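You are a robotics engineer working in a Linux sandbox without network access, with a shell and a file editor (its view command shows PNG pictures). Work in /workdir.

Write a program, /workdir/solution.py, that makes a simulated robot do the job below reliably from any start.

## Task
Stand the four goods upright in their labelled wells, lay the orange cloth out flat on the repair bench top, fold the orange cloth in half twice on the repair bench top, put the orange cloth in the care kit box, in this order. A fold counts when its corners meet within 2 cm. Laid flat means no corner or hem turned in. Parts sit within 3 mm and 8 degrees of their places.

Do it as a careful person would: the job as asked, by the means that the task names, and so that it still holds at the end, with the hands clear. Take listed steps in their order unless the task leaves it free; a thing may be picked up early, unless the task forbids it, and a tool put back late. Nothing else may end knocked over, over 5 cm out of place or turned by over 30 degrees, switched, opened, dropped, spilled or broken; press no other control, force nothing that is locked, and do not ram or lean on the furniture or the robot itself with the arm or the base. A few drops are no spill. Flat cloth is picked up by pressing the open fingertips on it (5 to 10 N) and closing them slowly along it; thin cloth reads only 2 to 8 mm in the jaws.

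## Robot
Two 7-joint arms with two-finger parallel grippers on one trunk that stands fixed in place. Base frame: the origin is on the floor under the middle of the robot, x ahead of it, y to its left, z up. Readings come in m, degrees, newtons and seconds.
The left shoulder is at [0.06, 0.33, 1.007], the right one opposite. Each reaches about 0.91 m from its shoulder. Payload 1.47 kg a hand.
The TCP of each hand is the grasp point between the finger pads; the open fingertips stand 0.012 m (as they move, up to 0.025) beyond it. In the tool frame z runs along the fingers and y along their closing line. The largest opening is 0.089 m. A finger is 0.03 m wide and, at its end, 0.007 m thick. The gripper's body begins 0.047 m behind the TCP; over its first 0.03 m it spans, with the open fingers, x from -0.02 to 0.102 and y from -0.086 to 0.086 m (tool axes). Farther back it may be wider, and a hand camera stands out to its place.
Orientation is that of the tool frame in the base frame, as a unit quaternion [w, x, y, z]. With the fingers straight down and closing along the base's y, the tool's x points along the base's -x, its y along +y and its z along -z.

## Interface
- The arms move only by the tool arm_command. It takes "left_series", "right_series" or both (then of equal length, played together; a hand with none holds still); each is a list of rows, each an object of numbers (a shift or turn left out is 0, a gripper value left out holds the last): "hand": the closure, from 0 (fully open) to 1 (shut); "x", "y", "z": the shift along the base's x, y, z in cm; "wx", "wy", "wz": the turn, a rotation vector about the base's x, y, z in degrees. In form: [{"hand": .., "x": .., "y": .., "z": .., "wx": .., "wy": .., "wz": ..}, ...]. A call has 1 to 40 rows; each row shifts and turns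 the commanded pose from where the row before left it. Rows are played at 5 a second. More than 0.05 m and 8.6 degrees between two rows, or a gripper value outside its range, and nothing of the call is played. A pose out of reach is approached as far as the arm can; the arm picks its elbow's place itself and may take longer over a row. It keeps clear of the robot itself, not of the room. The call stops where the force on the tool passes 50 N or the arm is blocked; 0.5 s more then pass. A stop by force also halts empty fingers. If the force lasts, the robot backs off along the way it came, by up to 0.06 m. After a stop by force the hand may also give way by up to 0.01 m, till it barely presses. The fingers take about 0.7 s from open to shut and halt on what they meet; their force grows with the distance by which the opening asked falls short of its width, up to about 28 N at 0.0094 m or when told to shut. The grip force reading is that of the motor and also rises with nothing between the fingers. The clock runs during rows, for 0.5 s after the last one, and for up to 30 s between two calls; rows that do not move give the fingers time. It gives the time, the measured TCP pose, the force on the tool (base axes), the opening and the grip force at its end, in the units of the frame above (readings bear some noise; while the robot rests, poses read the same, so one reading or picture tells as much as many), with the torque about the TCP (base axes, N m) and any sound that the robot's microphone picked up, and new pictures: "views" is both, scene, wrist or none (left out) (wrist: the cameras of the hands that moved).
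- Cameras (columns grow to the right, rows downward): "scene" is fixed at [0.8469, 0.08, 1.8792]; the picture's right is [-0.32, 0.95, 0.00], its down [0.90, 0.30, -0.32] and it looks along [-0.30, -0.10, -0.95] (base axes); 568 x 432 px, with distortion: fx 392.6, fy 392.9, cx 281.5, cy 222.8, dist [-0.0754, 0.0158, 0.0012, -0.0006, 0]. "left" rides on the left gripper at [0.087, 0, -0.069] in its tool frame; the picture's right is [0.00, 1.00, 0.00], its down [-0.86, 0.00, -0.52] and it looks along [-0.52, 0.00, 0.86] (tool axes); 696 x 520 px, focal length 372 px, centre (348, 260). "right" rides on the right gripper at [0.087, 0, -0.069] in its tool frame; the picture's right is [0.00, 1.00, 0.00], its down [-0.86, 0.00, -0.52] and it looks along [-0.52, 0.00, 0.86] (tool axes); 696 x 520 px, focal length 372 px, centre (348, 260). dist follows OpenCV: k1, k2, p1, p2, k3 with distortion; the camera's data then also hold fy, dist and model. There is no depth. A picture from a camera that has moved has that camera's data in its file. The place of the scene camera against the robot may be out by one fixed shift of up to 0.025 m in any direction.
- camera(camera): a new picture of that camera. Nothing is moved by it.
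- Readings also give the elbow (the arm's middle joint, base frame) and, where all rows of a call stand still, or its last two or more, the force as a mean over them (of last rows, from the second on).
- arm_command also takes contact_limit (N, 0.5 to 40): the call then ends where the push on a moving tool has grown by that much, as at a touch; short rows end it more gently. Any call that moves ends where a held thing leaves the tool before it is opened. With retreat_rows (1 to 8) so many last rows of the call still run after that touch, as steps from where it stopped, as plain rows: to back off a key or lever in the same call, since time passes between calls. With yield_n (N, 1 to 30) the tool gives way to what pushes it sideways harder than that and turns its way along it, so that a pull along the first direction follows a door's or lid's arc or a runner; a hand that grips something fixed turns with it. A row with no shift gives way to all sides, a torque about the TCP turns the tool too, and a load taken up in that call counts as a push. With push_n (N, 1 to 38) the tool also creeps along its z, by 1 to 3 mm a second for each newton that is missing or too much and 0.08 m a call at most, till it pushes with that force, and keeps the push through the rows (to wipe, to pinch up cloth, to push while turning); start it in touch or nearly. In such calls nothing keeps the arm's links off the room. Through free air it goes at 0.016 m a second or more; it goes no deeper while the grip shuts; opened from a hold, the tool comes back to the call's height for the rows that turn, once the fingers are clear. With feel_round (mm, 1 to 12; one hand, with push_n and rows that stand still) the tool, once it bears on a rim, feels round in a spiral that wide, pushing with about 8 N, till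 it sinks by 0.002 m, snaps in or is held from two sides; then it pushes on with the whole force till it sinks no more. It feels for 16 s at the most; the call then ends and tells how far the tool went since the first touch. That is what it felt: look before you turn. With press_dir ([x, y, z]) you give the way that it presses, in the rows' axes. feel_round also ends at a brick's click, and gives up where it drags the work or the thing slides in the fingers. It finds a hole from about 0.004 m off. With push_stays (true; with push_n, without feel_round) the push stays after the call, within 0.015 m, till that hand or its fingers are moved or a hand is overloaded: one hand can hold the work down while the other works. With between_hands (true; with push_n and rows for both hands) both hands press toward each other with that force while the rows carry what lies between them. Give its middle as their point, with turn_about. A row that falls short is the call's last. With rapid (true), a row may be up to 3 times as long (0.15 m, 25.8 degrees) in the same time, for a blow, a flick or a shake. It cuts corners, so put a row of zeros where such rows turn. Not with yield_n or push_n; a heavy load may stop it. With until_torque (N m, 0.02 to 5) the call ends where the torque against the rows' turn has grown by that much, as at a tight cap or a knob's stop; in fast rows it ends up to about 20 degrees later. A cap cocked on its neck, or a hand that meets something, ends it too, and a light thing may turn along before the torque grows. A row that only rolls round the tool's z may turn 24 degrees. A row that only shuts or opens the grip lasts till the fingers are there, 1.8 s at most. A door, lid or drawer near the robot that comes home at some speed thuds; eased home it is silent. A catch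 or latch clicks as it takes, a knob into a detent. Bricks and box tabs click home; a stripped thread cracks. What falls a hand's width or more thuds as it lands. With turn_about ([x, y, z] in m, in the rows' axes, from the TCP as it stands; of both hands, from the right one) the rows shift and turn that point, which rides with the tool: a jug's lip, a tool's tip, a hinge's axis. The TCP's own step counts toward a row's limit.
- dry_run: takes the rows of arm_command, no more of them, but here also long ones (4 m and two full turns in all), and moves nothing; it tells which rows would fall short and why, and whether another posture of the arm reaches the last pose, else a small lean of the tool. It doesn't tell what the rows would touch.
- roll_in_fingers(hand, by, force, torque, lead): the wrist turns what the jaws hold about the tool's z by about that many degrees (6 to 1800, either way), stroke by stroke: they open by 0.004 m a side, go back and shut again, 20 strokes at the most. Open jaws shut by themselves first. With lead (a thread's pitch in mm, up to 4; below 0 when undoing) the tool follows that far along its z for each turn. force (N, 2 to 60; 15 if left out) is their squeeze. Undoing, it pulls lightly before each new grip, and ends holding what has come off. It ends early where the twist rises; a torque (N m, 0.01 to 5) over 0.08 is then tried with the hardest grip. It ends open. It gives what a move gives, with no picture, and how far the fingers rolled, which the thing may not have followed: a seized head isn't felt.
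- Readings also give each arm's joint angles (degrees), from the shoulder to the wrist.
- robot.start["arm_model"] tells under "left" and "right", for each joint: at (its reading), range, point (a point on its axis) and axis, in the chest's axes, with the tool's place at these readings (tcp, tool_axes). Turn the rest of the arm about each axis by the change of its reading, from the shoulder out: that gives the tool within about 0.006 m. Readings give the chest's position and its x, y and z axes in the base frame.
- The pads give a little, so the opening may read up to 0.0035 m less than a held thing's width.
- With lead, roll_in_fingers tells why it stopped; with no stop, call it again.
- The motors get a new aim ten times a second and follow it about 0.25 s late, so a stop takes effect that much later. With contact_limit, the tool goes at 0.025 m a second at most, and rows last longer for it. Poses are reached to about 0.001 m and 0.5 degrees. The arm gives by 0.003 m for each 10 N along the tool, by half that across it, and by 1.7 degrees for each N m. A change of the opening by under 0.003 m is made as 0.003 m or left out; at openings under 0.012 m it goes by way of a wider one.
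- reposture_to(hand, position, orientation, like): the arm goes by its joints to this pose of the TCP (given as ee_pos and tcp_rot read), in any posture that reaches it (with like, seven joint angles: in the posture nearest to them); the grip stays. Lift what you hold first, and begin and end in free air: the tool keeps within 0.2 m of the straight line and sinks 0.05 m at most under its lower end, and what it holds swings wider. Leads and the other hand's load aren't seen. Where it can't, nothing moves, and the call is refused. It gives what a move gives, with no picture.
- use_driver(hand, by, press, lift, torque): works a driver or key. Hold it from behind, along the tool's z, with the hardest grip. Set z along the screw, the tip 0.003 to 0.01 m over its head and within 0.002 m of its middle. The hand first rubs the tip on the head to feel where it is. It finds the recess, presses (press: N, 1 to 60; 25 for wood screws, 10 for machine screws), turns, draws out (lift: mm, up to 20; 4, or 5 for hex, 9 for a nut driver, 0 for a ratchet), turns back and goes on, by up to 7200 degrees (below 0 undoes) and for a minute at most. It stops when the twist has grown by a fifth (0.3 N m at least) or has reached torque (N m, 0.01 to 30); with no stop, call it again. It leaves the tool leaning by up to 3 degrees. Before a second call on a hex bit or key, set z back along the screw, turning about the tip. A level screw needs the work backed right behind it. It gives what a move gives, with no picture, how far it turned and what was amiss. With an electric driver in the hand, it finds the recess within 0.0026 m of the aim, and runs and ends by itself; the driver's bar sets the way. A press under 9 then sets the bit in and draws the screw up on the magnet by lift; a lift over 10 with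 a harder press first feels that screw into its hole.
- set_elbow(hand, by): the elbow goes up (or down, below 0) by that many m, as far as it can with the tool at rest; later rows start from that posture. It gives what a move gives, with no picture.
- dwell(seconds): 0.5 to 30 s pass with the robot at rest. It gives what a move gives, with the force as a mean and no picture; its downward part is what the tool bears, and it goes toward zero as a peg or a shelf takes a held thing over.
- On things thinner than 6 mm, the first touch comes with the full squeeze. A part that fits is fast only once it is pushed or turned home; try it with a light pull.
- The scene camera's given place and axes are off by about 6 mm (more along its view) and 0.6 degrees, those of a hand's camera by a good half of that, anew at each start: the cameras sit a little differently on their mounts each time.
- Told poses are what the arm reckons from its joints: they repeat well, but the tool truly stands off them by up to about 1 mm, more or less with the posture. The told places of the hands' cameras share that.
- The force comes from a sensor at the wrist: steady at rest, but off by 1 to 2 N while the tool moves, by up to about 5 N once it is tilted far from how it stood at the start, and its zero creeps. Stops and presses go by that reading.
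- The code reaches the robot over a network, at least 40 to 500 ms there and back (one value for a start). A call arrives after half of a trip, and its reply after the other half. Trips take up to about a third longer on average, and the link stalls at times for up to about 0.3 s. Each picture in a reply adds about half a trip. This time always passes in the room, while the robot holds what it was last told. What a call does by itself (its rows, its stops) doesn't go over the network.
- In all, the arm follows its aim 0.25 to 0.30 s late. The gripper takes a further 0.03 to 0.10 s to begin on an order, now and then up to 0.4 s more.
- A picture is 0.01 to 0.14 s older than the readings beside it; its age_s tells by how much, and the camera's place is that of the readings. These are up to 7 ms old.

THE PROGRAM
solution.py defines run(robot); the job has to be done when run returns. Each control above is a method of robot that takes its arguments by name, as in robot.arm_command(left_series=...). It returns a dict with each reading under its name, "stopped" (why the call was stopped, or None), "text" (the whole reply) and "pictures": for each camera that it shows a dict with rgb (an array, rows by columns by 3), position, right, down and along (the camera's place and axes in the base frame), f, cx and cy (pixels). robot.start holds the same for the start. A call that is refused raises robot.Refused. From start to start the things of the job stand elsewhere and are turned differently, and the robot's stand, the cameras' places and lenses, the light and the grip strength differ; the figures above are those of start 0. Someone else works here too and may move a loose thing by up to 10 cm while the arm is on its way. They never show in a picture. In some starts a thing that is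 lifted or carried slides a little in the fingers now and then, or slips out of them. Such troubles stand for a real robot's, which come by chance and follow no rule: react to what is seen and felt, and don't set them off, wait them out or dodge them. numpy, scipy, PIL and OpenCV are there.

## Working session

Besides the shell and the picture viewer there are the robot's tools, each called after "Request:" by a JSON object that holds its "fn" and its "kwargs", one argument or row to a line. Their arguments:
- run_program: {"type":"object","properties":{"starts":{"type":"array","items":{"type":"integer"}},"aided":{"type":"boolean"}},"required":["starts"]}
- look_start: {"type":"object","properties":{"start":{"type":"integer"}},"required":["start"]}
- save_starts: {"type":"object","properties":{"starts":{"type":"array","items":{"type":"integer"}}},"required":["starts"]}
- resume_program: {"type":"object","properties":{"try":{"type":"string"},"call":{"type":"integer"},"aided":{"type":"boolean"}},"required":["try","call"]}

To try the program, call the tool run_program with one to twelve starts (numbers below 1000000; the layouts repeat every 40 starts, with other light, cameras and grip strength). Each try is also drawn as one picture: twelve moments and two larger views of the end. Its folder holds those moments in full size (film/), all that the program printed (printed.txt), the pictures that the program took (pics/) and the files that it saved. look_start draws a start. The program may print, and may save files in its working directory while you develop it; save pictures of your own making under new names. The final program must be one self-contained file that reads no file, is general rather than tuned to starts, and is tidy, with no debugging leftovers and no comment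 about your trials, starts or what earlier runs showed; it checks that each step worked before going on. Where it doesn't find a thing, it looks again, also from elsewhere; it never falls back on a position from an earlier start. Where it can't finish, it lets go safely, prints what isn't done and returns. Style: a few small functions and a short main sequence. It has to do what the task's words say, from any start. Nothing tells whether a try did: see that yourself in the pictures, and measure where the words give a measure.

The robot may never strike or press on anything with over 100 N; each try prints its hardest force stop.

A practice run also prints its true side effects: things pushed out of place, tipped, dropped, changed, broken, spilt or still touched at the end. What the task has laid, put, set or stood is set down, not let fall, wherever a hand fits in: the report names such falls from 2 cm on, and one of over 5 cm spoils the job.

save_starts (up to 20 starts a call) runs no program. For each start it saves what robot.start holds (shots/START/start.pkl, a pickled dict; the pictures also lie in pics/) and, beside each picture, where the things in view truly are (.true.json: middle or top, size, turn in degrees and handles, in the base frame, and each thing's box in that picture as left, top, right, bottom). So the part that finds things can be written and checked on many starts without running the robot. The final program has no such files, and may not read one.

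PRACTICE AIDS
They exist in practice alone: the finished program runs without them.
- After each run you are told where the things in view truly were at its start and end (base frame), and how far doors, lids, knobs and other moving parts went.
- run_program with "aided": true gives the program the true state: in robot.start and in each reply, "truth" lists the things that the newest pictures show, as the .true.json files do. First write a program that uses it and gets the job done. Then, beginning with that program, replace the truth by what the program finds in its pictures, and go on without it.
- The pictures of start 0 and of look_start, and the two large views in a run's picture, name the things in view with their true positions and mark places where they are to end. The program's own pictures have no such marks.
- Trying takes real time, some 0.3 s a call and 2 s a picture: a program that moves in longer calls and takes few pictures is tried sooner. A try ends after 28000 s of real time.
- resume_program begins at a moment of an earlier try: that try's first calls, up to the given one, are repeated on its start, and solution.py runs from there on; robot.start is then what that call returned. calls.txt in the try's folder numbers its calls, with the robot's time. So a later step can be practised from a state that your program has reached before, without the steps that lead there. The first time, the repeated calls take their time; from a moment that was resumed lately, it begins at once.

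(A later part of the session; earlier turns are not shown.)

View /workdir/v/sc0.png

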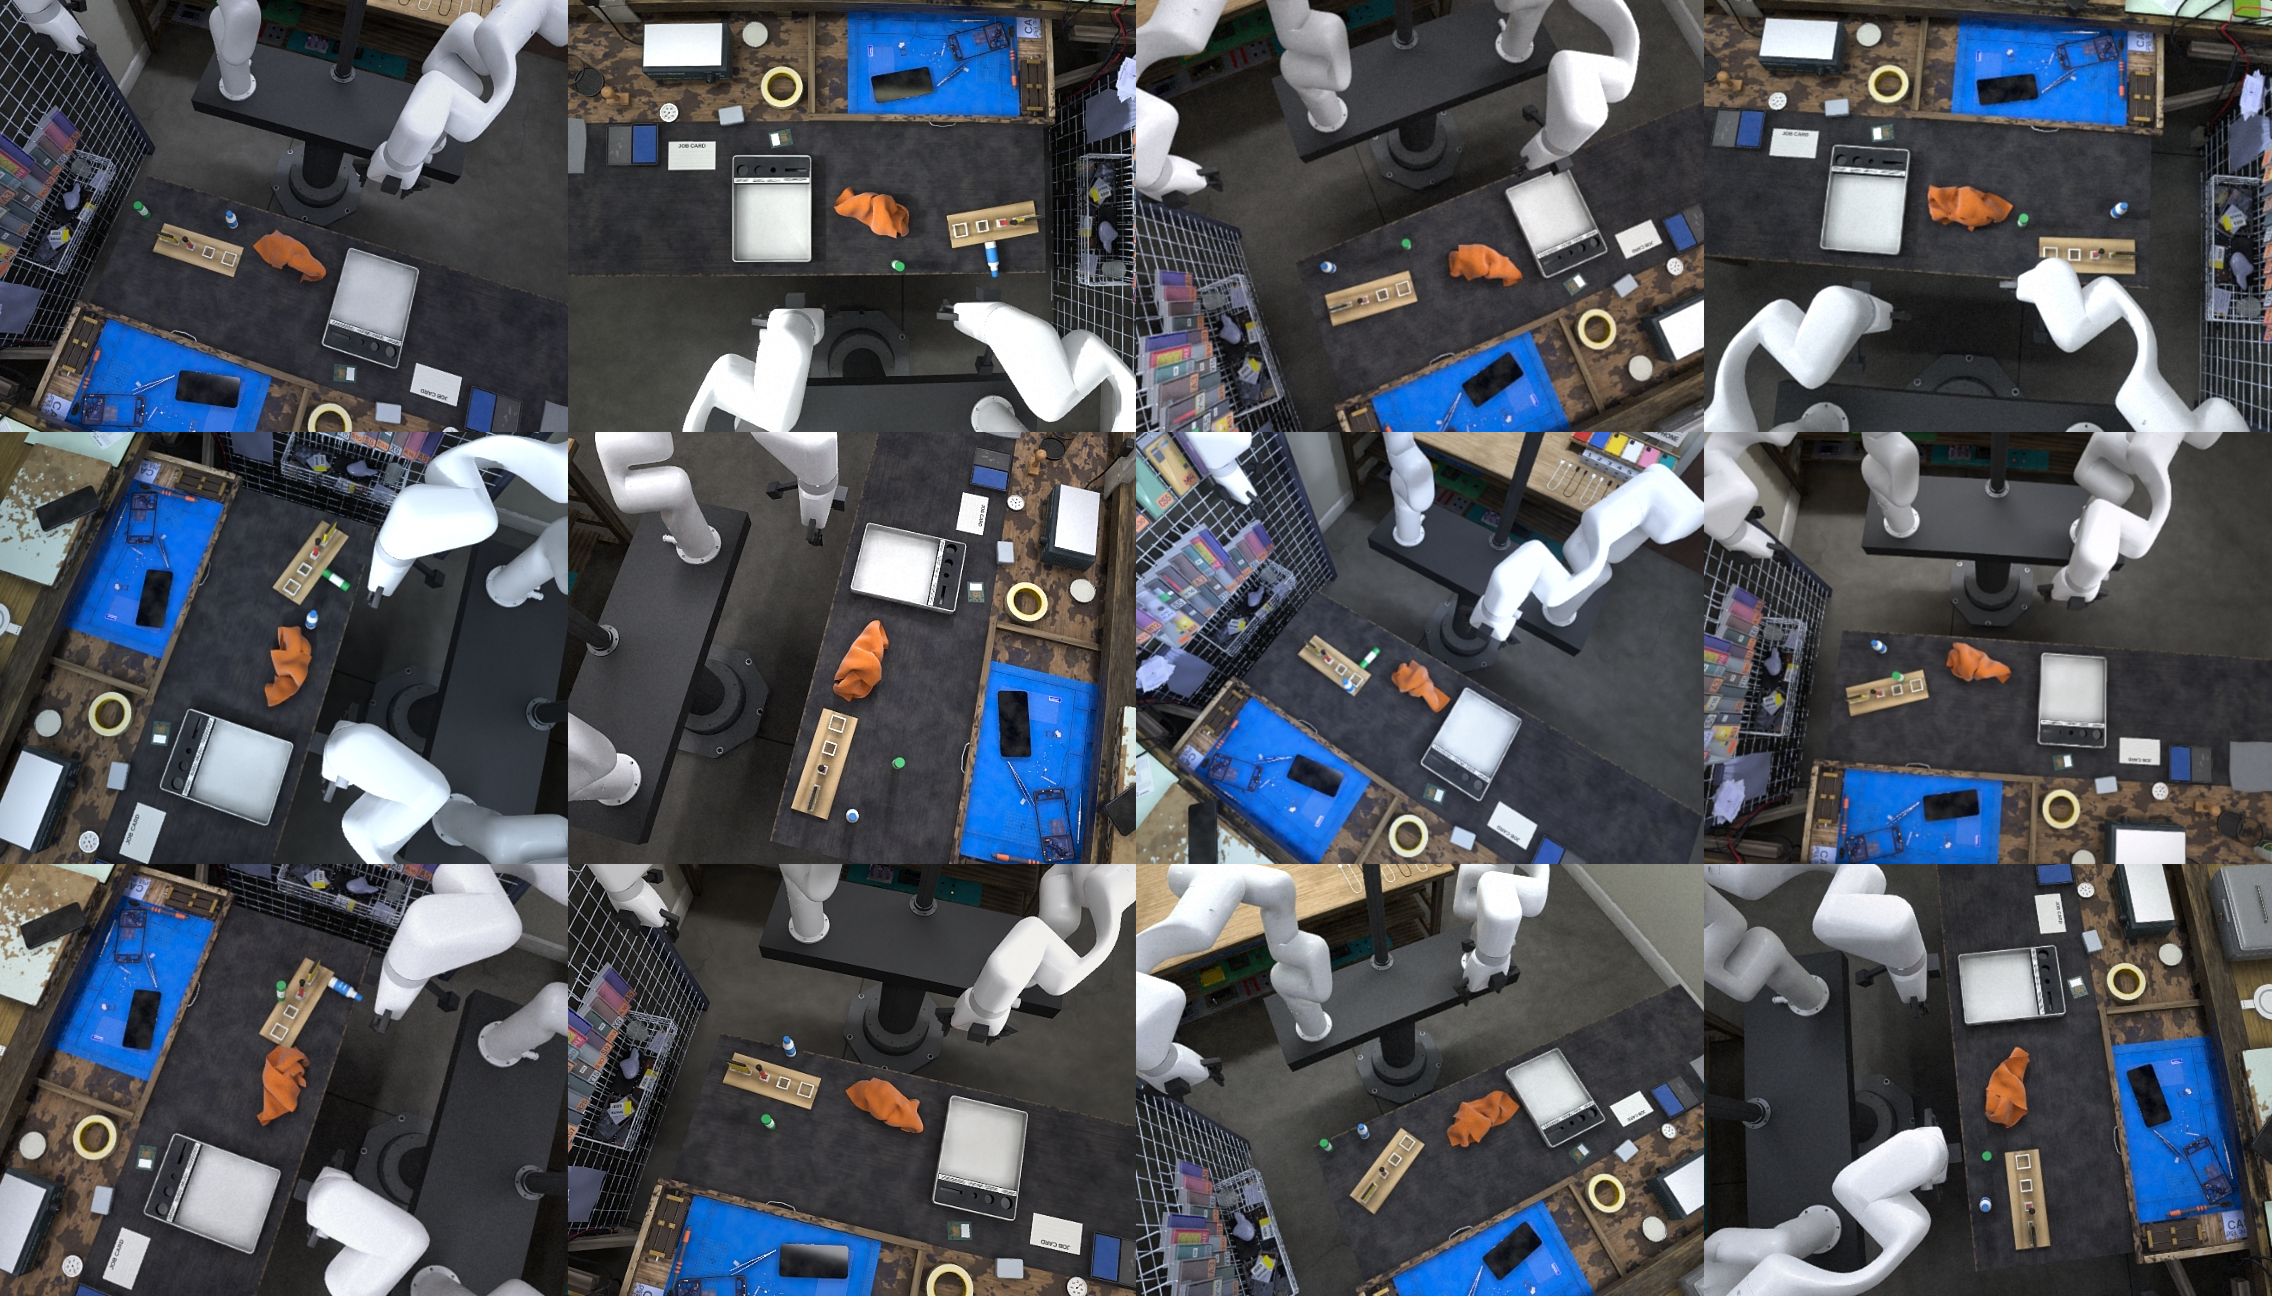

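```bash
cd /workdir && cat > dev/summ.py <<'E'
import json,pickle,numpy as np
names=set()
for s in range(40):
    T=[]
    for c in ('scene','left','right'): T+=json.load(open(f'shots/{s}/pics/000_{c}.true.json'))['things']
    D={}
    for t in T:
        names.add(t['name'])
        D.setdefault(t['name']+('T' if 'top' in t else ''),t)
    def f(n):
        t=D.get(n)
        if not t: return '-'
        c=t.get('centre',t.get('top'))
        return '%.3f %.3f %.3f y%d t%s'%(*c,t.get('yaw',0),t.get('tilt',''))
    print(s,'sp',f('screen spray'),'|tu',f('green tube of cotton buds'),'|br',f('red dust brush'),'|cl',D['orange cloth']['centre'][:2],'|box',f('care kit boxT'), D['repair bench topT']['top'][1])
print(names)
E
python3 dev/summ.py
```

```text
0 sp 0.541 -0.165 0.808 y-173 t0 |tu 0.593 -0.424 0.801 y177 t0 |br 0.646 -0.253 0.815 y-89 t0 |cl [0.58, 0.022] |box 0.615 0.280 0.764 y-90 t 0.26
1 sp 0.511 -0.315 0.774 y-81 t90 |tu 0.500 -0.048 0.801 y-177 t0 |br 0.610 -0.340 0.815 y-80 t0 |cl [0.637, -0.002] |box 0.615 0.280 0.764 y-90 t 0.26
2 sp 0.530 -0.482 0.808 y-47 t0 |tu 0.553 -0.254 0.801 y15 t0 |br 0.651 -0.422 0.815 y-96 t0 |cl [0.679, -0.078] |box 0.615 0.180 0.764 y-90 t 0.16
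3 sp 0.664 -0.382 0.808 y118 t0 |tu 0.616 -0.134 0.801 y43 t0 |br 0.546 -0.328 0.815 y-87 t0 |cl [0.648, 0.017] |box 0.615 0.280 0.764 y-90 t 0.26
4 sp 0.563 -0.036 0.808 y-161 t0 |tu 0.535 -0.176 0.771 y-108 t89 |br 0.610 -0.228 0.815 y-106 t0 |cl [0.583, 0.083] |box 0.615 0.380 0.764 y-90 t 0.36
5 sp 0.644 -0.273 0.808 y106 t0 |tu 0.721 -0.135 0.801 y91 t0 |br 0.552 -0.187 0.815 y-94 t0 |cl [0.584, 0.086] |box 0.615 0.380 0.764 y-90 t 0.36
6 sp 0.711 -0.140 0.814 y-67 t0 |tu 0.591 -0.147 0.771 y-97 t89 |br 0.671 -0.256 0.815 y-94 t0 |cl [0.583, 0.032] |box 0.615 0.280 0.764 y-90 t 0.26
7 sp 0.528 -0.335 0.808 y-120 t0 |tu 0.620 -0.259 0.807 y-134 t0 |br 0.673 -0.319 0.815 y-72 t0 |cl [0.563, -0.033] |box 0.615 0.280 0.764 y-90 t 0.26
8 sp 0.503 -0.323 0.774 y77 t90 |tu 0.659 -0.248 0.807 y-111 t0 |br 0.611 -0.268 0.815 y-100 t0 |cl [0.578, -0.036] |box 0.615 0.280 0.764 y-90 t 0.26
9 sp 0.483 -0.268 0.808 y173 t0 |tu 0.692 -0.263 0.801 y115 t0 |br 0.573 -0.313 0.815 y-94 t0 |cl [0.57, 0.018] |box 0.615 0.280 0.764 y-90 t 0.26
10 sp 0.505 -0.316 0.808 y73 t0 |tu 0.501 -0.430 0.801 y-67 t0 |br 0.642 -0.309 0.815 y-61 t0 |cl [0.613, 0.015] |box 0.615 0.280 0.764 y-90 t 0.26
11 sp 0.514 -0.304 0.808 y30 t0 |tu 0.531 -0.183 0.801 y23 t0 |br 0.624 -0.324 0.815 y-90 t0 |cl [0.599, -0.022] |box 0.615 0.280 0.764 y-90 t 0.26
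12 sp 0.578 -0.021 0.774 y65 t90 |tu 0.562 -0.221 0.807 y-134 t0 |br 0.619 -0.171 0.815 y-115 t0 |cl [0.651, 0.117] |box 0.615 0.380 0.764 y-90 t 0.36
13 sp 0.690 -0.277 0.774 y86 t90 |tu 0.584 -0.157 0.801 y1 t0 |br 0.588 -0.346 0.815 y-96 t0 |cl [0.581, 0.023] |box 0.615 0.280 0.764 y-90 t 0.26
14 sp 0.693 -0.149 0.808 y49 t0 |tu 0.504 -0.353 0.801 y100 t0 |br 0.570 -0.333 0.815 y-90 t0 |cl [0.604, 0.043] |box 0.615 0.280 0.764 y-90 t 0.26
15 sp 0.692 -0.261 0.808 y20 t0 |tu 0.506 -0.354 0.801 y-122 t0 |br 0.570 -0.383 0.815 y-90 t0 |cl [0.648, -0.056] |box 0.615 0.230 0.764 y-90 t 0.21
16 sp 0.605 -0.413 0.814 y-103 t0 |tu 0.675 -0.134 0.801 y-55 t0 |br 0.560 -0.346 0.815 y-88 t0 |cl [0.647, 0.046] |box 0.615 0.280 0.764 y-90 t 0.26
17 sp 0.724 -0.357 0.814 y127 t0 |tu 0.530 -0.163 0.801 y-178 t0 |br 0.685 -0.304 0.815 y-90 t0 |cl [0.651, 0.04] |box 0.615 0.280 0.764 y-90 t 0.26
18 sp 0.532 -0.125 0.808 y36 t0 |tu 0.647 -0.161 0.801 y107 t0 |br 0.570 -0.333 0.815 y-90 t0 |cl [0.642, -0.025] |box 0.615 0.280 0.764 y-90 t 0.26
19 sp 0.636 -0.412 0.808 y-132 t0 |tu 0.548 -0.336 0.801 y-101 t0 |br 0.697 -0.217 0.815 y-94 t0 |cl [0.571, -0.022] |box 0.615 0.280 0.764 y-90 t 0.26
20 sp 0.736 -0.403 0.774 y-108 t90 |tu 0.516 -0.411 0.801 y39 t0 |br 0.648 -0.370 0.815 y-104 t0 |cl [0.664, -0.144] |box 0.615 0.180 0.764 y-90 t 0.16
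21 sp 0.694 -0.173 0.808 y121 t0 |tu 0.627 -0.272 0.801 y125 t0 |br 0.540 -0.274 0.815 y-89 t0 |cl [0.557, -0.008] |box 0.615 0.280 0.764 y-90 t 0.26
22 sp 0.607 -0.258 0.814 y-115 t0 |tu 0.669 -0.398 0.801 y-117 t0 |br 0.566 -0.300 0.815 y-88 t0 |cl [0.69, 0.017] |box 0.615 0.280 0.764 y-90 t 0.26
23 sp 0.536 -0.229 0.808 y-2 t0 |tu 0.621 -0.219 0.801 y-50 t0 |br 0.570 -0.433 0.815 y-90 t0 |cl [0.593, -0.065] |box 0.615 0.180 0.764 y-90 t 0.16
24 sp 0.501 -0.440 0.808 y171 t0 |tu 0.708 -0.299 0.801 y-116 t0 |br 0.583 -0.383 0.815 y-91 t0 |cl [0.596, -0.066] |box 0.615 0.230 0.764 y-90 t 0.21
25 sp 0.537 -0.449 0.808 y-73 t0 |tu 0.701 -0.240 0.801 y-51 t0 |br 0.541 -0.264 0.815 y-95 t0 |cl [0.598, 0.029] |box 0.615 0.280 0.764 y-90 t 0.26
26 sp 0.510 -0.131 0.808 y-55 t0 |tu 0.650 -0.142 0.801 y-30 t0 |br 0.599 -0.341 0.815 y-85 t0 |cl [0.641, 0.029] |box 0.615 0.280 0.764 y-90 t 0.26
27 sp 0.723 -0.297 0.808 y1 t0 |tu 0.760 -0.417 0.801 y76 t0 |br 0.564 -0.344 0.815 y-92 t0 |cl [0.586, 0.008] |box 0.615 0.280 0.764 y-90 t 0.26
28 sp 0.552 -0.033 0.808 y142 t0 |tu 0.747 -0.215 0.771 y62 t89 |br 0.668 -0.137 0.815 y-100 t0 |cl [0.633, 0.102] |box 0.615 0.380 0.764 y-90 t 0.36
29 sp 0.542 -0.299 0.814 y165 t0 |tu 0.526 -0.076 0.801 y12 t0 |br 0.582 -0.299 0.815 y-87 t0 |cl [0.656, 0.039] |box 0.615 0.330 0.764 y-90 t 0.31
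30 sp 0.488 -0.336 0.808 y72 t0 |tu 0.724 -0.275 0.801 y149 t0 |br 0.571 -0.335 0.815 y-88 t0 |cl [0.619, 0.033] |box 0.615 0.280 0.764 y-90 t 0.26
31 sp 0.531 -0.196 0.814 y-73 t0 |tu 0.711 -0.244 0.801 y-73 t0 |br 0.559 -0.287 0.815 y-99 t0 |cl [0.653, -0.04] |box 0.615 0.280 0.764 y-90 t 0.26
32 sp 0.717 -0.342 0.774 y-110 t90 |tu 0.508 -0.199 0.801 y145 t0 |br 0.640 -0.272 0.815 y-111 t0 |cl [0.58, 0.031] |box 0.615 0.330 0.764 y-90 t 0.31
33 sp 0.573 -0.298 0.814 y22 t0 |tu 0.502 -0.242 0.771 y-75 t89 |br 0.591 -0.235 0.815 y-72 t0 |cl [0.619, 0.013] |box 0.615 0.330 0.764 y-90 t 0.31
34 sp 0.636 -0.303 0.808 y150 t0 |tu 0.674 -0.069 0.771 y107 t89 |br 0.598 -0.148 0.815 y-75 t0 |cl [0.537, 0.131] |box 0.615 0.380 0.764 y-90 t 0.36
35 sp 0.780 -0.459 0.774 y62 t90 |tu 0.684 -0.206 0.807 y-97 t0 |br 0.660 -0.326 0.815 y-83 t0 |cl [0.657, -0.007] |box 0.615 0.280 0.764 y-90 t 0.26
36 sp 0.504 -0.330 0.808 y-97 t0 |tu 0.667 -0.432 0.801 y140 t0 |br 0.580 -0.342 0.815 y-91 t0 |cl [0.56, -0.06] |box 0.615 0.230 0.764 y-90 t 0.21
37 sp 0.507 -0.271 0.808 y107 t0 |tu 0.591 -0.359 0.807 y-27 t0 |br 0.629 -0.281 0.815 y-93 t0 |cl [0.656, 0.003] |box 0.615 0.280 0.764 y-90 t 0.26
38 sp 0.505 -0.288 0.808 y9 t0 |tu 0.632 -0.138 0.801 y43 t0 |br 0.570 -0.333 0.815 y-90 t0 |cl [0.637, -0.016] |box 0.615 0.280 0.764 y-90 t 0.26
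39 sp 0.706 -0.089 0.808 y-145 t0 |tu 0.492 -0.326 0.801 y-57 t0 |br 0.570 -0.283 0.815 y-90 t0 |cl [0.563, 0.096] |box 0.615 0.330 0.764 y-90 t 0.31
{'orange cloth', 'phone main board', 'yellow felt squeegee', 'red dust brush', 'care kit box', 'bagged phone case', 'goods stand', 'repair bench top', 'green tube of cotton buds', 'screen spray'}
```

```bash
cd /workdir && cat > dev/base0.py <<'E'
import numpy as np, cv2, pickle, time
from scipy.spatial.transform import Rotation as Rot

DOWN = np.diag([-1.0, 1.0, -1.0])
def orient(yaw=0.0, tilt=0.0, roll=0.0):
    return Rot.from_euler('ZYX', [yaw, -tilt, roll], degrees=True).as_matrix() @ DOWN

class Rig:
    def __init__(self, robot):
        self.robot = robot; self.last = robot.start
    def pose(self, h):
        w, x, y, z = self.last[h + '_tcp_rot']
        return np.array(self.last[h + '_ee_pos']), Rot.from_quat([x, y, z, w]).as_matrix()
    def rows(self, h, p, R, n, hand=None):
        p0, R0 = self.pose(h)
        d = (np.array(p) - p0) * 100 / n
        w = Rot.from_matrix(R @ R0.T).as_rotvec(degrees=True) / n if R is not None else np.zeros(3)
        r = dict(x=d[0], y=d[1], z=d[2], wx=w[0], wy=w[1], wz=w[2])
        r = {k: float(v) for k, v in r.items()}
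        if hand is not None: r['hand'] = hand
        return [dict(r) for _ in range(n)]
    def move(self, goals, step=0.04, hand=None, **kw):
        n = 1
        for h, (p, R) in goals.items():
            p0, R0 = self.pose(h)
            a = 0 if R is None else np.degrees(Rot.from_matrix(R @ R0.T).magnitude())
            n = max(n, int(np.ceil(np.linalg.norm(p - p0) / step)), int(np.ceil(a / 8)))
        n = min(n, 40)
        self.last = self.robot.arm_command(**{h + '_series': self.rows(h, p, R, n, hand) for h, (p, R) in goals.items()}, **kw)
        if self.last['stopped']: print('STOP', self.last['stopped'])
        return self.last
    def cmd(self, **kw):
        self.last = self.robot.arm_command(**kw)
        if self.last['stopped']: print('STOP', self.last['stopped'])
        return self.last
E
cat dev/base0.py > solution.py; cat >> solution.py <<'E'
def run(robot):
    import os
    print(os.getcwd())
    g = Rig(robot)
    t=time.time()
    r = g.move({'left': ([0.72, 0.28, 0.88], orient(0, 0)), 'right': ([0.62, -0.3, 0.95], orient(0, 0))}, views='both')
    print(r['text']); print([k for k in r]); print(r['truth']); print(time.time()-t)
    r = g.move({'left': ([0.74, 0.28, 0.83], orient(0, 0)), 'right': ([0.58, -0.28, 0.90], orient(0, 20))}, views='wrist')
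    print(r['text'])
    r = g.move({'left': ([0.66, 0.28, 0.86], orient(0, 20)), 'right': ([0.48, -0.2, 0.87], orient(0, 30))}, views='wrist')
    r = g.move({'left': ([0.66, 0.02, 1.0], orient(0, -25))}, views='both')
    print(r['text'])
    print(robot.dry_run(left_series=[dict(x=20,z=-15)])['text'])
    print(robot.dry_run(left_series=[dict(x=20,z=-15)]).keys())
    r = g.move({'left': ([0.55, 0.5, 0.85], orient(0, 0))}, hand=1.0, views='both')
    r = g.move({'left': ([0.55, 0.5, 0.75], orient(0, 0))}, step=0.005, contact_limit=3, views='wrist')
    print(r['text'])
    r = g.move({'left': ([0.55, 0.5, 0.80], orient(0, 0))}, step=0.005, hand=0.0)
    r = g.move({'left': ([0.55, 0.5, 0.75], orient(0, 0))}, step=0.005, contact_limit=3, views='wrist')
    print(r['text'])
    r = g.move({'left': ([0.55, 0.5, 0.90], orient(0, 0))})
    print(time.time()-t)
E
```

```text
(no output)
```

Request:
{"fn": "run_program", "kwargs": {
  "starts": [0],
  "aided": true
}}

```text
start 0: the program ran to its end; ended at 28 s after 11 calls; force stops 0; side effects: none; picture: runs/004_start0/film.png
truly, at the start (base frame, m): screen spray middle [0.541, -0.165, 0.808], turned -173.0 degrees; green tube of cotton buds middle [0.593, -0.424, 0.801], turned 177.0 degrees; red dust brush middle [0.646, -0.253, 0.815], turned -89.0 degrees; yellow felt squeegee middle [0.646, -0.321, 0.802], turned -89.0 degrees; orange cloth middle [0.58, 0.022, 0.783], its own corners [[0.541, 0.015, 0.761], [0.585, -0.088, 0.761], [0.517, -0.04, 0.761], [0.646, 0.075, 0.768]], 20% lying open; repair bench top top [0.825, 0.26, 0.76], turned -90.0 degrees; care kit box top [0.615, 0.28, 0.764], turned -90.0 degrees; bagged phone case middle [0.587, -0.823, 0.903], turned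 160.0 degrees; care kit box middle [0.65, 0.28, 0.773], turned -90.0 degrees; bagged phone case middle [0.625, -0.823, 0.903], turned 160.0 degrees; bagged phone case middle [0.663, -0.823, 0.903], turned 160.0 degrees
truly, at the end (base frame, m): screen spray middle [0.541, -0.165, 0.808], turned -173.0 degrees; green tube of cotton buds middle [0.593, -0.424, 0.801], turned 177.0 degrees; red dust brush middle [0.646, -0.253, 0.815], turned -89.0 degrees; yellow felt squeegee middle [0.646, -0.321, 0.802], turned -89.0 degrees; orange cloth middle [0.58, 0.022, 0.783], its own corners [[0.541, 0.015, 0.761], [0.585, -0.088, 0.761], [0.517, -0.04, 0.761], [0.646, 0.075, 0.768]], 20% lying open; repair bench top top [0.825, 0.26, 0.76], turned -90.0 degrees; care kit box top [0.615, 0.28, 0.764], turned -90.0 degrees; goods stand middle [0.646, -0.235, 0.771], turned -89.0 degrees; job card middle [0.795, 0.5, 0.76], turned -90.0 degrees; care kit box middle [0.65, 0.28, 0.773], turned -90.0 degrees; ink pad middle [0.825, 0.66, 0.768], turned 0.0 degrees; dial surface thermometer middle [0.91, 0.56, 0.766], turned -90.0 degrees; screen cleaning sponge middle [0.9, 0.39, 0.77]; phone main board middle [0.84, 0.26, 0.761], turned -78.0 degrees
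truly, parts that move: heating plate knob turns from 0 (shut) to 120 (open) degrees: 0 at the start, 0 to 0 on the way, 0 at the end; holder clamp knob turns from 0 (shut) to 5400 (open) degrees: 0 at the start, 0 to 0 on the way, 0 at the end
s: [[1.0, 0.0, 0.0], [0.0, 1.0, 0.0], [0.0, 0.0, 1.0]]
left hand would fall short: row 1 (row 1: the arm is stretched; short by 0.248 m and 0.0 degrees; no clear posture reaches the last pose from here)
dict_keys(['stopped', 'text', 'left hand would fall short', 'truth', 'pictures'])
STOP stopped in row 16 (left hand): the force on the tool changed by as much as was asked; the commanded pose now lies on the row's line, as far along as the tool got
time_s: 21.7
left_ee_pos: [0.5504, 0.5001, 0.7848]
left_tcp_rot: [-0.002, 0.001, 1.0, 0.002]
left_ft_force: [-0.2, -0.1, -0.1]
left_torque: [0.01, -0.02, 0.01]
left_opening: 0.0
left_gripper_force: 22.9
left_joint angles: [-69.8, 40.6, 55.7, 114.0, -44.9, 50.2, -169.2]
left_elbow: [0.174, 0.5148, 1.2102]
right_ee_pos: [0.4797, -0.2007, 0.8698]
right_tcp_rot: [0.261, 0.0, 0.965, 0.002]
right_ft_force: [0.7, -1.5, 1.6]
right_torque: [0.19, 0.2, 0.11]
right_opening: 0.0889
right_gripper_force: 0.0
right_joint angles: [129.2, 23.1, -99.1, 152.7, 52.9, 8.1, 163.5]
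right_elbow: [0.0318, -0.2141, 1.2801]
left joints allow a turn about the tool's z of: [10.0, -360.0]
chest position: [-0.0, 0.0001, 1.0071]
chest axes: [[1.0, 0.0, 0.0], [0.0, 1.0, 0.0], [0.0, 0.0, 1.0]]
stopped in row 16 (left hand): the force on the tool changed by as much as was asked; the commanded pose now lies on the row's line, as far along as the tool got
STOP stopped in row 7 (left hand): the force on the tool changed by as much as was asked; the commanded pose now lies on the row's line, as far along as the tool got
time_s: 26.1
left_ee_pos: [0.5497, 0.4998, 0.7729]
left_tcp_rot: [0.0, -0.003, 1.0, -0.001]
left_ft_force: [-0.1, -0.4, 0.6]
left_torque: [0.03, -0.03, 0.0]
left_opening: 0.0889
left_gripper_force: 0.1
left_joint angles: [-69.1, 41.6, 54.3, 114.3, -45.7, 48.6, -168.5]
left_elbow: [0.1769, 0.518, 1.2061]
right_ee_pos: [0.4797, -0.2008, 0.8698]
right_tcp_rot: [0.261, 0.0, 0.965, 0.002]
right_ft_force: [0.6, -1.6, 1.6]
right_torque: [0.2, 0.2, 0.12]
right_opening: 0.0889
right_gripper_force: 0.0
right_joint angles: [129.2, 23.1, -99.1, 152.7, 52.9, 8.1, 163.5]
right_elbow: [0.0318, -0.2141, 1.2801]
left joints allow a turn about the tool's z of: [10.0, -360.0]
chest position: [-0.0, 0.0001, 1.0071]
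chest axes: [[1.0, 0.0, 0.0], [0.0, 1.0, 0.0], [0.0, 0.0, 1.0]]
stopped in row 7 (left hand): the force on the tool changed by as much as was asked; the commanded pose now lies on the row's line, as far along as the tool got
37.341094970703125
```

```bash
cd /workdir && ls -R runs/004_start0 | tr '\n' ' '; cat runs/004_start0/calls.txt | cut -c1-300; grep -v "^right\|^chest" runs/004_start0/printed.txt | cut -c1-400 | head -40
cat > dev/mos.py <<'E'
import sys
from PIL import Image, ImageDraw
import argparse
ap=argparse.ArgumentParser(); ap.add_argument('files',nargs='+'); ap.add_argument('-c',type=int,default=3); ap.add_argument('-s',type=float,default=1); ap.add_argument('-o',default='v/m.png'); ap.add_argument('-b',default=None)
a=ap.parse_args()
ims=[Image.open(f).convert('RGB') for f in a.files]
if a.b: ims=[i.crop(tuple(map(int,a.b.split(',')))) for i in ims]
ims=[i.resize((int(i.width*a.s),int(i.height*a.s)),Image.LANCZOS) for i in ims]
w=max(i.width for i in ims);h=max(i.height for i in ims)
c=min(a.c,len(ims))
W=Image.new('RGB',(w*c,h*((len(ims)+c-1)//c)))
for k,i in enumerate(ims):
    ImageDraw.Draw(i).text((3,3),'/'.join(a.files[k].replace('pics/','').split('/')[-2:]),fill=(255,255,0))
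    W.paste(i,(w*(k%c),h*(k//c)))
W.save(a.o)
E
python3 dev/mos.py runs/004_start0/pics/00[1-4]_left.png runs/004_start0/pics/00[23]_right.png -c 3
```

```text
runs/004_start0: calls.txt film film.png pics printed.txt solution.py  runs/004_start0/film: 00_0s.png 01_4s.png 02_4s.png 03_10s.png 04_10s.png 05_13s.png 06_13s.png 07_17s.png 08_17s.png 09_24s.png 10_24s.png 11_28s.png  runs/004_start0/pics: 000_left.json 000_left.png 000_right.json 000_right.png 000_scene.json 000_scene.png 001_left.json 001_left.png 001_right.json 001_right.png 001_scene.json 001_scene.png 002_left.json 002_left.png 002_right.json 002_right.png 003_left.json 003_left.png 003_right.json 003_right.png 005_left.json 005_left.png 005_scene.json 005_scene.png 008_left.json 008_left.png 008_scene.json 008_scene.png 009_left.json 009_left.png 012_left.json 012_left.png 1 4.3 s arm_command
2 7.3 s arm_command
3 9.8 s arm_command
4 12.7 s arm_command
5 13.5 s dry_run
6 14.0 s dry_run
7 17.3 s arm_command
8 21.7 s arm_command
9 23.7 s arm_command
10 26.1 s arm_command
11 28.0 s arm_command
/workdir/runs/004_start0
time_s: 4.3
left_ee_pos: [0.72, 0.2806, 0.8796]
left_tcp_rot: [0.001, 0.0, 1.0, 0.0]
left_ft_force: [0.4, -0.4, -0.1]
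left_torque: [0.06, 0.05, 0.0]
left_opening: 0.0889
left_gripper_force: 0.1
left_joint angles: [3.8, 43.3, 0.7, 69.0, -0.5, 67.6, -175.5]
left_elbow: [0.2981, 0.3129, 1.184]
left joints allow a turn about the tool's z of: [0.0, -360.0]
['stopped', 'text', 'time_s', 'left_ee_pos', 'left_tcp_rot', 'left_ft_force', 'left_torque', 'left_opening', 'left_gripper_force', 'left_joint angles', 'left_elbow', 'right_ee_pos', 'right_tcp_rot', 'right_ft_force', 'right_torque', 'right_opening', 'right_gripper_force', 'right_joint angles', 'right_elbow', "left joints allow a turn about the tool's z of", "right joints allow a turn about the too
[{'name': 'screen spray', 'centre': [0.541, -0.165, 0.808], 'size': [0.028, 0.028, 0.096], 'yaw': -173.0, 'tilt': 0, 'foot_top_z': [0.76, 0.856]}, {'name': 'green tube of cotton buds', 'centre': [0.593, -0.424, 0.801], 'size': [0.023, 0.023, 0.082], 'yaw': 177.0, 'tilt': 0, 'foot_top_z': [0.76, 0.842]}, {'name': 'red dust brush', 'centre': [0.646, -0.253, 0.815], 'size': [0.015, 0.015, 0.098], 'ya
6.6405768394470215
time_s: 7.3
left_ee_pos: [0.7399, 0.2799, 0.83]
left_tcp_rot: [-0.001, 0.0, 1.0, -0.001]
left_ft_force: [0.1, -0.3, 0.1]
left_torque: [0.03, 0.02, 0.0]
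left_opening: 0.0889
left_gripper_force: 0.1
left_joint angles: [3.8, 51.7, 0.7, 62.7, -0.5, 65.8, -175.6]
left_elbow: [0.3218, 0.3122, 1.1478]
left joints allow a turn about the tool's z of: [0.0, -360.0]
time_s: 12.7
left_ee_pos: [0.6597, 0.0994, 0.9577]
left_tcp_rot: [-0.099, -0.001, 0.995, 0.0]
left_ft_force: [0.2, -0.6, 0.2]
left_torque: [0.09, 0.03, -0.01]
left_opening: 0.0889
left_gripper_force: 0.1
left_joint angles: [16.7, 57.5, 9.7, 30.1, -3.9, 103.3, -157.8]
left_elbow: [0.3211, 0.2418, 1.121]
left hand out of reach, approached as far as the arm can: row 6 (row 6: the arm is stretched; short by 0.015 m and 2.0 degrees)
left joints allow a turn about the tool's z of: [20.0, -340.0]
left hand would fall short: row 1 (row 1: the arm is stretched; short by 0.248 m and 0.0 degrees; no clear posture reaches the last pose from here)
dict_keys(['stopped', 'text', 'left hand would fall short', 'truth', 'pictures'])
STOP stopped in row 16 (left hand): the force on the tool changed by as much as was asked; the commanded pose now lies on the row's line, as far along as the tool got
time_s: 21.7
left_ee_pos: [0.5504, 0.5001, 0.7848]
```

View /workdir/v/m.png

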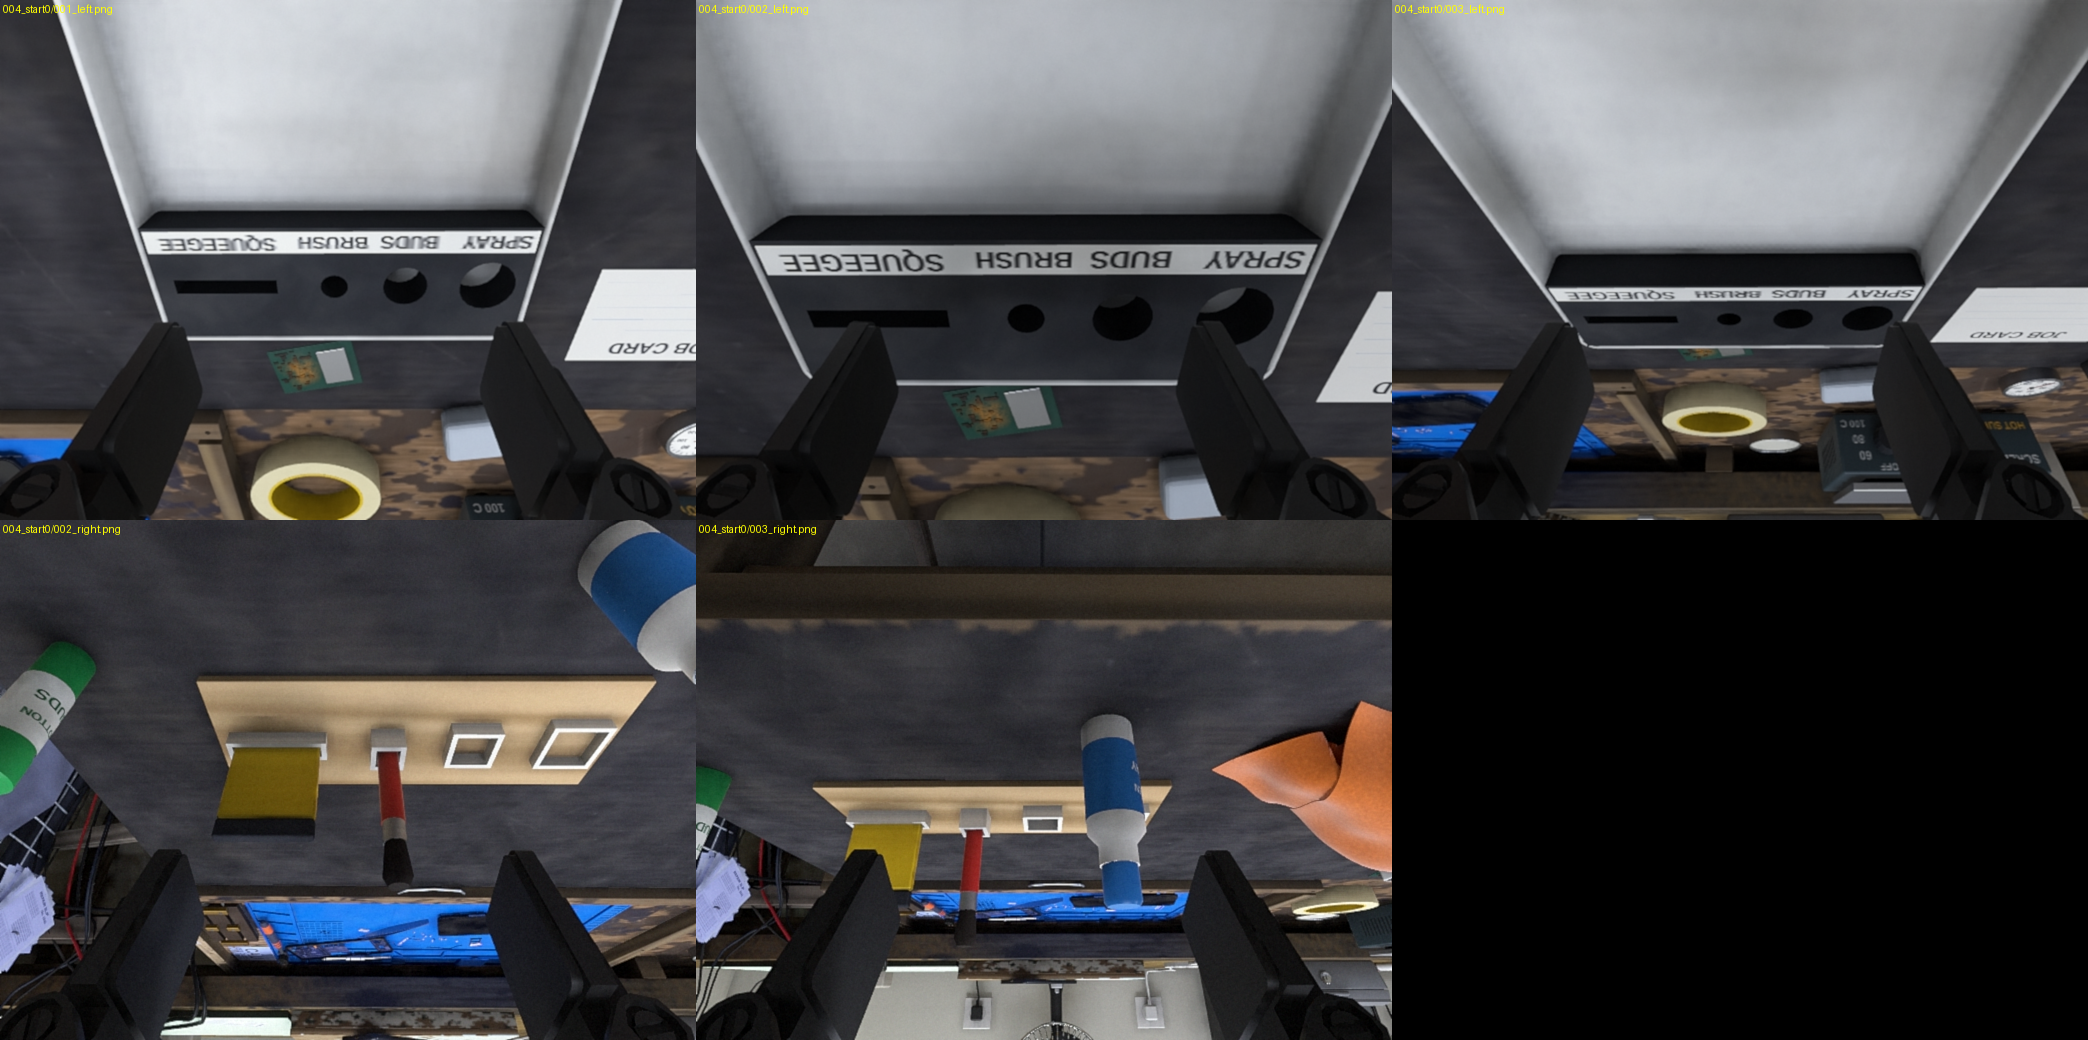

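```bash
cd /workdir && cat > dev/util.py <<'E'
import json,pickle,numpy as np,cv2
from PIL import Image
from scipy.spatial.transform import Rotation as Rot
def load(path):
    p=json.load(open(path[:-4]+'.json'))
    for k in ('position','right','down','along','dist'):
        if k in p: p[k]=np.array(p[k],float)
    p['rgb']=np.array(Image.open(path).convert('RGB')); return p
def project(p,P):
    d=np.asarray(P,float)-p['position']
    z=d@p['along'];x=d@p['right']/z;y=d@p['down']/z
    if 'dist' in p:
        k1,k2,p1,p2,k3=p['dist'];r=x*x+y*y;s=1+r*(k1+r*(k2+r*k3))
        x,y=x*s+2*p1*x*y+p2*(r+2*x*x),y*s+p1*(r+2*y*y)+2*p2*x*y
    return np.stack([p['cx']+p['f']*x,p['cy']+p.get('fy',p['f'])*y],-1)
def ray(p,uv):
    uv=np.asarray(uv,float)
    x=(uv[...,0]-p['cx'])/p['f'];y=(uv[...,1]-p['cy'])/p.get('fy',p['f'])
    d=x[...,None]*p['right']+y[...,None]*p['down']+p['along']
    return d/np.linalg.norm(d,axis=-1,keepdims=True)
def onz(p,uv,z):
    d=ray(p,uv);return p['position']+d*((z-p['position'][2])/d[...,2])[...,None]
def ortho(p,x0,x1,y0,y1,z,res):
    X,Y=np.meshgrid(np.arange(x0,x1,res),np.arange(y0,y1,res),indexing='ij')
    uv=project(p,np.stack([X,Y,np.full_like(X,z)],-1)).astype(np.float32)
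    return cv2.remap(p['rgb'],uv[...,0],uv[...,1],cv2.INTER_CUBIC)
E
cat > dev/kin.py <<'E'
import pickle,numpy as np
from scipy.spatial.transform import Rotation as Rot
from scipy.optimize import least_squares
S=pickle.load(open('/workdir/shots/0/start.pkl','rb'))
M=S['arm_model'];C=np.array(S['chest position'])
DOWN = np.diag([-1.0, 1.0, -1.0])
def orient(yaw=0.0, tilt=0.0, roll=0.0):
    return Rot.from_euler('ZYX', [yaw, -tilt, roll], degrees=True).as_matrix() @ DOWN
def fk(h,q,full=False):
    m=M[h];R=np.eye(3);t=np.zeros(3);pts=[];axs=[]
    Rs=Rot.from_rotvec(np.array(m['axis'])*np.radians(np.array(q)-m['at'])[:,None]).as_matrix()
    for i in range(7):
        p=np.array(m['point'][i]);pts.append(R@p+t+C);axs.append(R@m['axis'][i])
        t=t+R@(p-Rs[i]@p);R=R@Rs[i]
    P=R@m['tcp']+t+C;Rt=R@np.array(m['tool_axes']).T
    return (P,Rt,np.array(pts),np.array(axs)) if full else (P,Rt)
def ik(h,p,R,q0=None,it=80):
    q=np.array(M[h]['at'] if q0 is None else q0,float);rg=np.array(M[h]['range'])
    for _ in range(it):
        P,Rt,pts,ax=fk(h,q,True)
        e=np.r_[p-P,0.3*Rot.from_matrix(R@Rt.T).as_rotvec()]
        if np.linalg.norm(e)<3e-4:break
        J=np.r_[np.cross(ax,P-pts).T,0.3*ax.T]
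        dq=J.T@np.linalg.solve(J@J.T+4e-4*np.eye(6),e)
        dq*=min(1,0.3/np.abs(dq).max())
        q=np.clip(q+np.degrees(dq),rg[:,0],rg[:,1])
    return q,np.linalg.norm(e)
if __name__=='__main__':
    for z in (0.78,0.85,0.95,1.1,1.2):
      for tilt in (0,15,30,45,60,90):
        q=None
        for r in np.arange(0.55,1,0.005):
            q,e=ik('left',np.array([0.06+r*.866,0.33-r*.5,z]),orient(-30,tilt)@Rot.from_euler('z',-60,degrees=True).as_matrix(),q)
            if e>1e-3:break
        print(z,tilt,round(r-0.005,3),end=' | ')
      print()
E
python3 dev/kin.py; python3 - <<'E'
import sys;sys.path.insert(0,'dev')
from util import *
ims=[]
for n in ('001','002'):
    p=load(f'runs/004_start0/pics/{n}_left.png')
    o=ortho(p,0.70,0.80,0.17,0.39,0.785,0.0002)
    o=(255*(o/255.)**0.5).astype(np.uint8)
    for i in range(0,1100,50): o[::4,i]=(255,0,0)
    for i in range(0,500,50): o[i,::4]=(255,0,0)
    ims.append(o)
Image.fromarray(np.vstack(ims)).save('v/m.png')
E
```

```text
0.78 0 0.725 | 0.78 15 0.785 | 0.78 30 0.835 | 0.78 45 0.865 | 0.78 60 0.875 | 0.78 90 0.74 | 
0.85 0 0.715 | 0.85 15 0.78 | 0.85 30 0.835 | 0.85 45 0.875 | 0.85 60 0.89 | 0.85 90 0.75 | 
0.95 0 0.695 | 0.95 15 0.765 | 0.95 30 0.825 | 0.95 45 0.87 | 0.95 60 0.9 | 0.95 90 0.895 | 
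1.1 0 0.63 | 1.1 15 0.705 | 1.1 30 0.78 | 1.1 45 0.84 | 1.1 60 0.88 | 1.1 90 0.895 | 
1.2 0 0.55 | 1.2 15 0.64 | 1.2 30 0.72 | 1.2 45 0.795 | 1.2 60 0.85 | 1.2 90 0.885 | 
```

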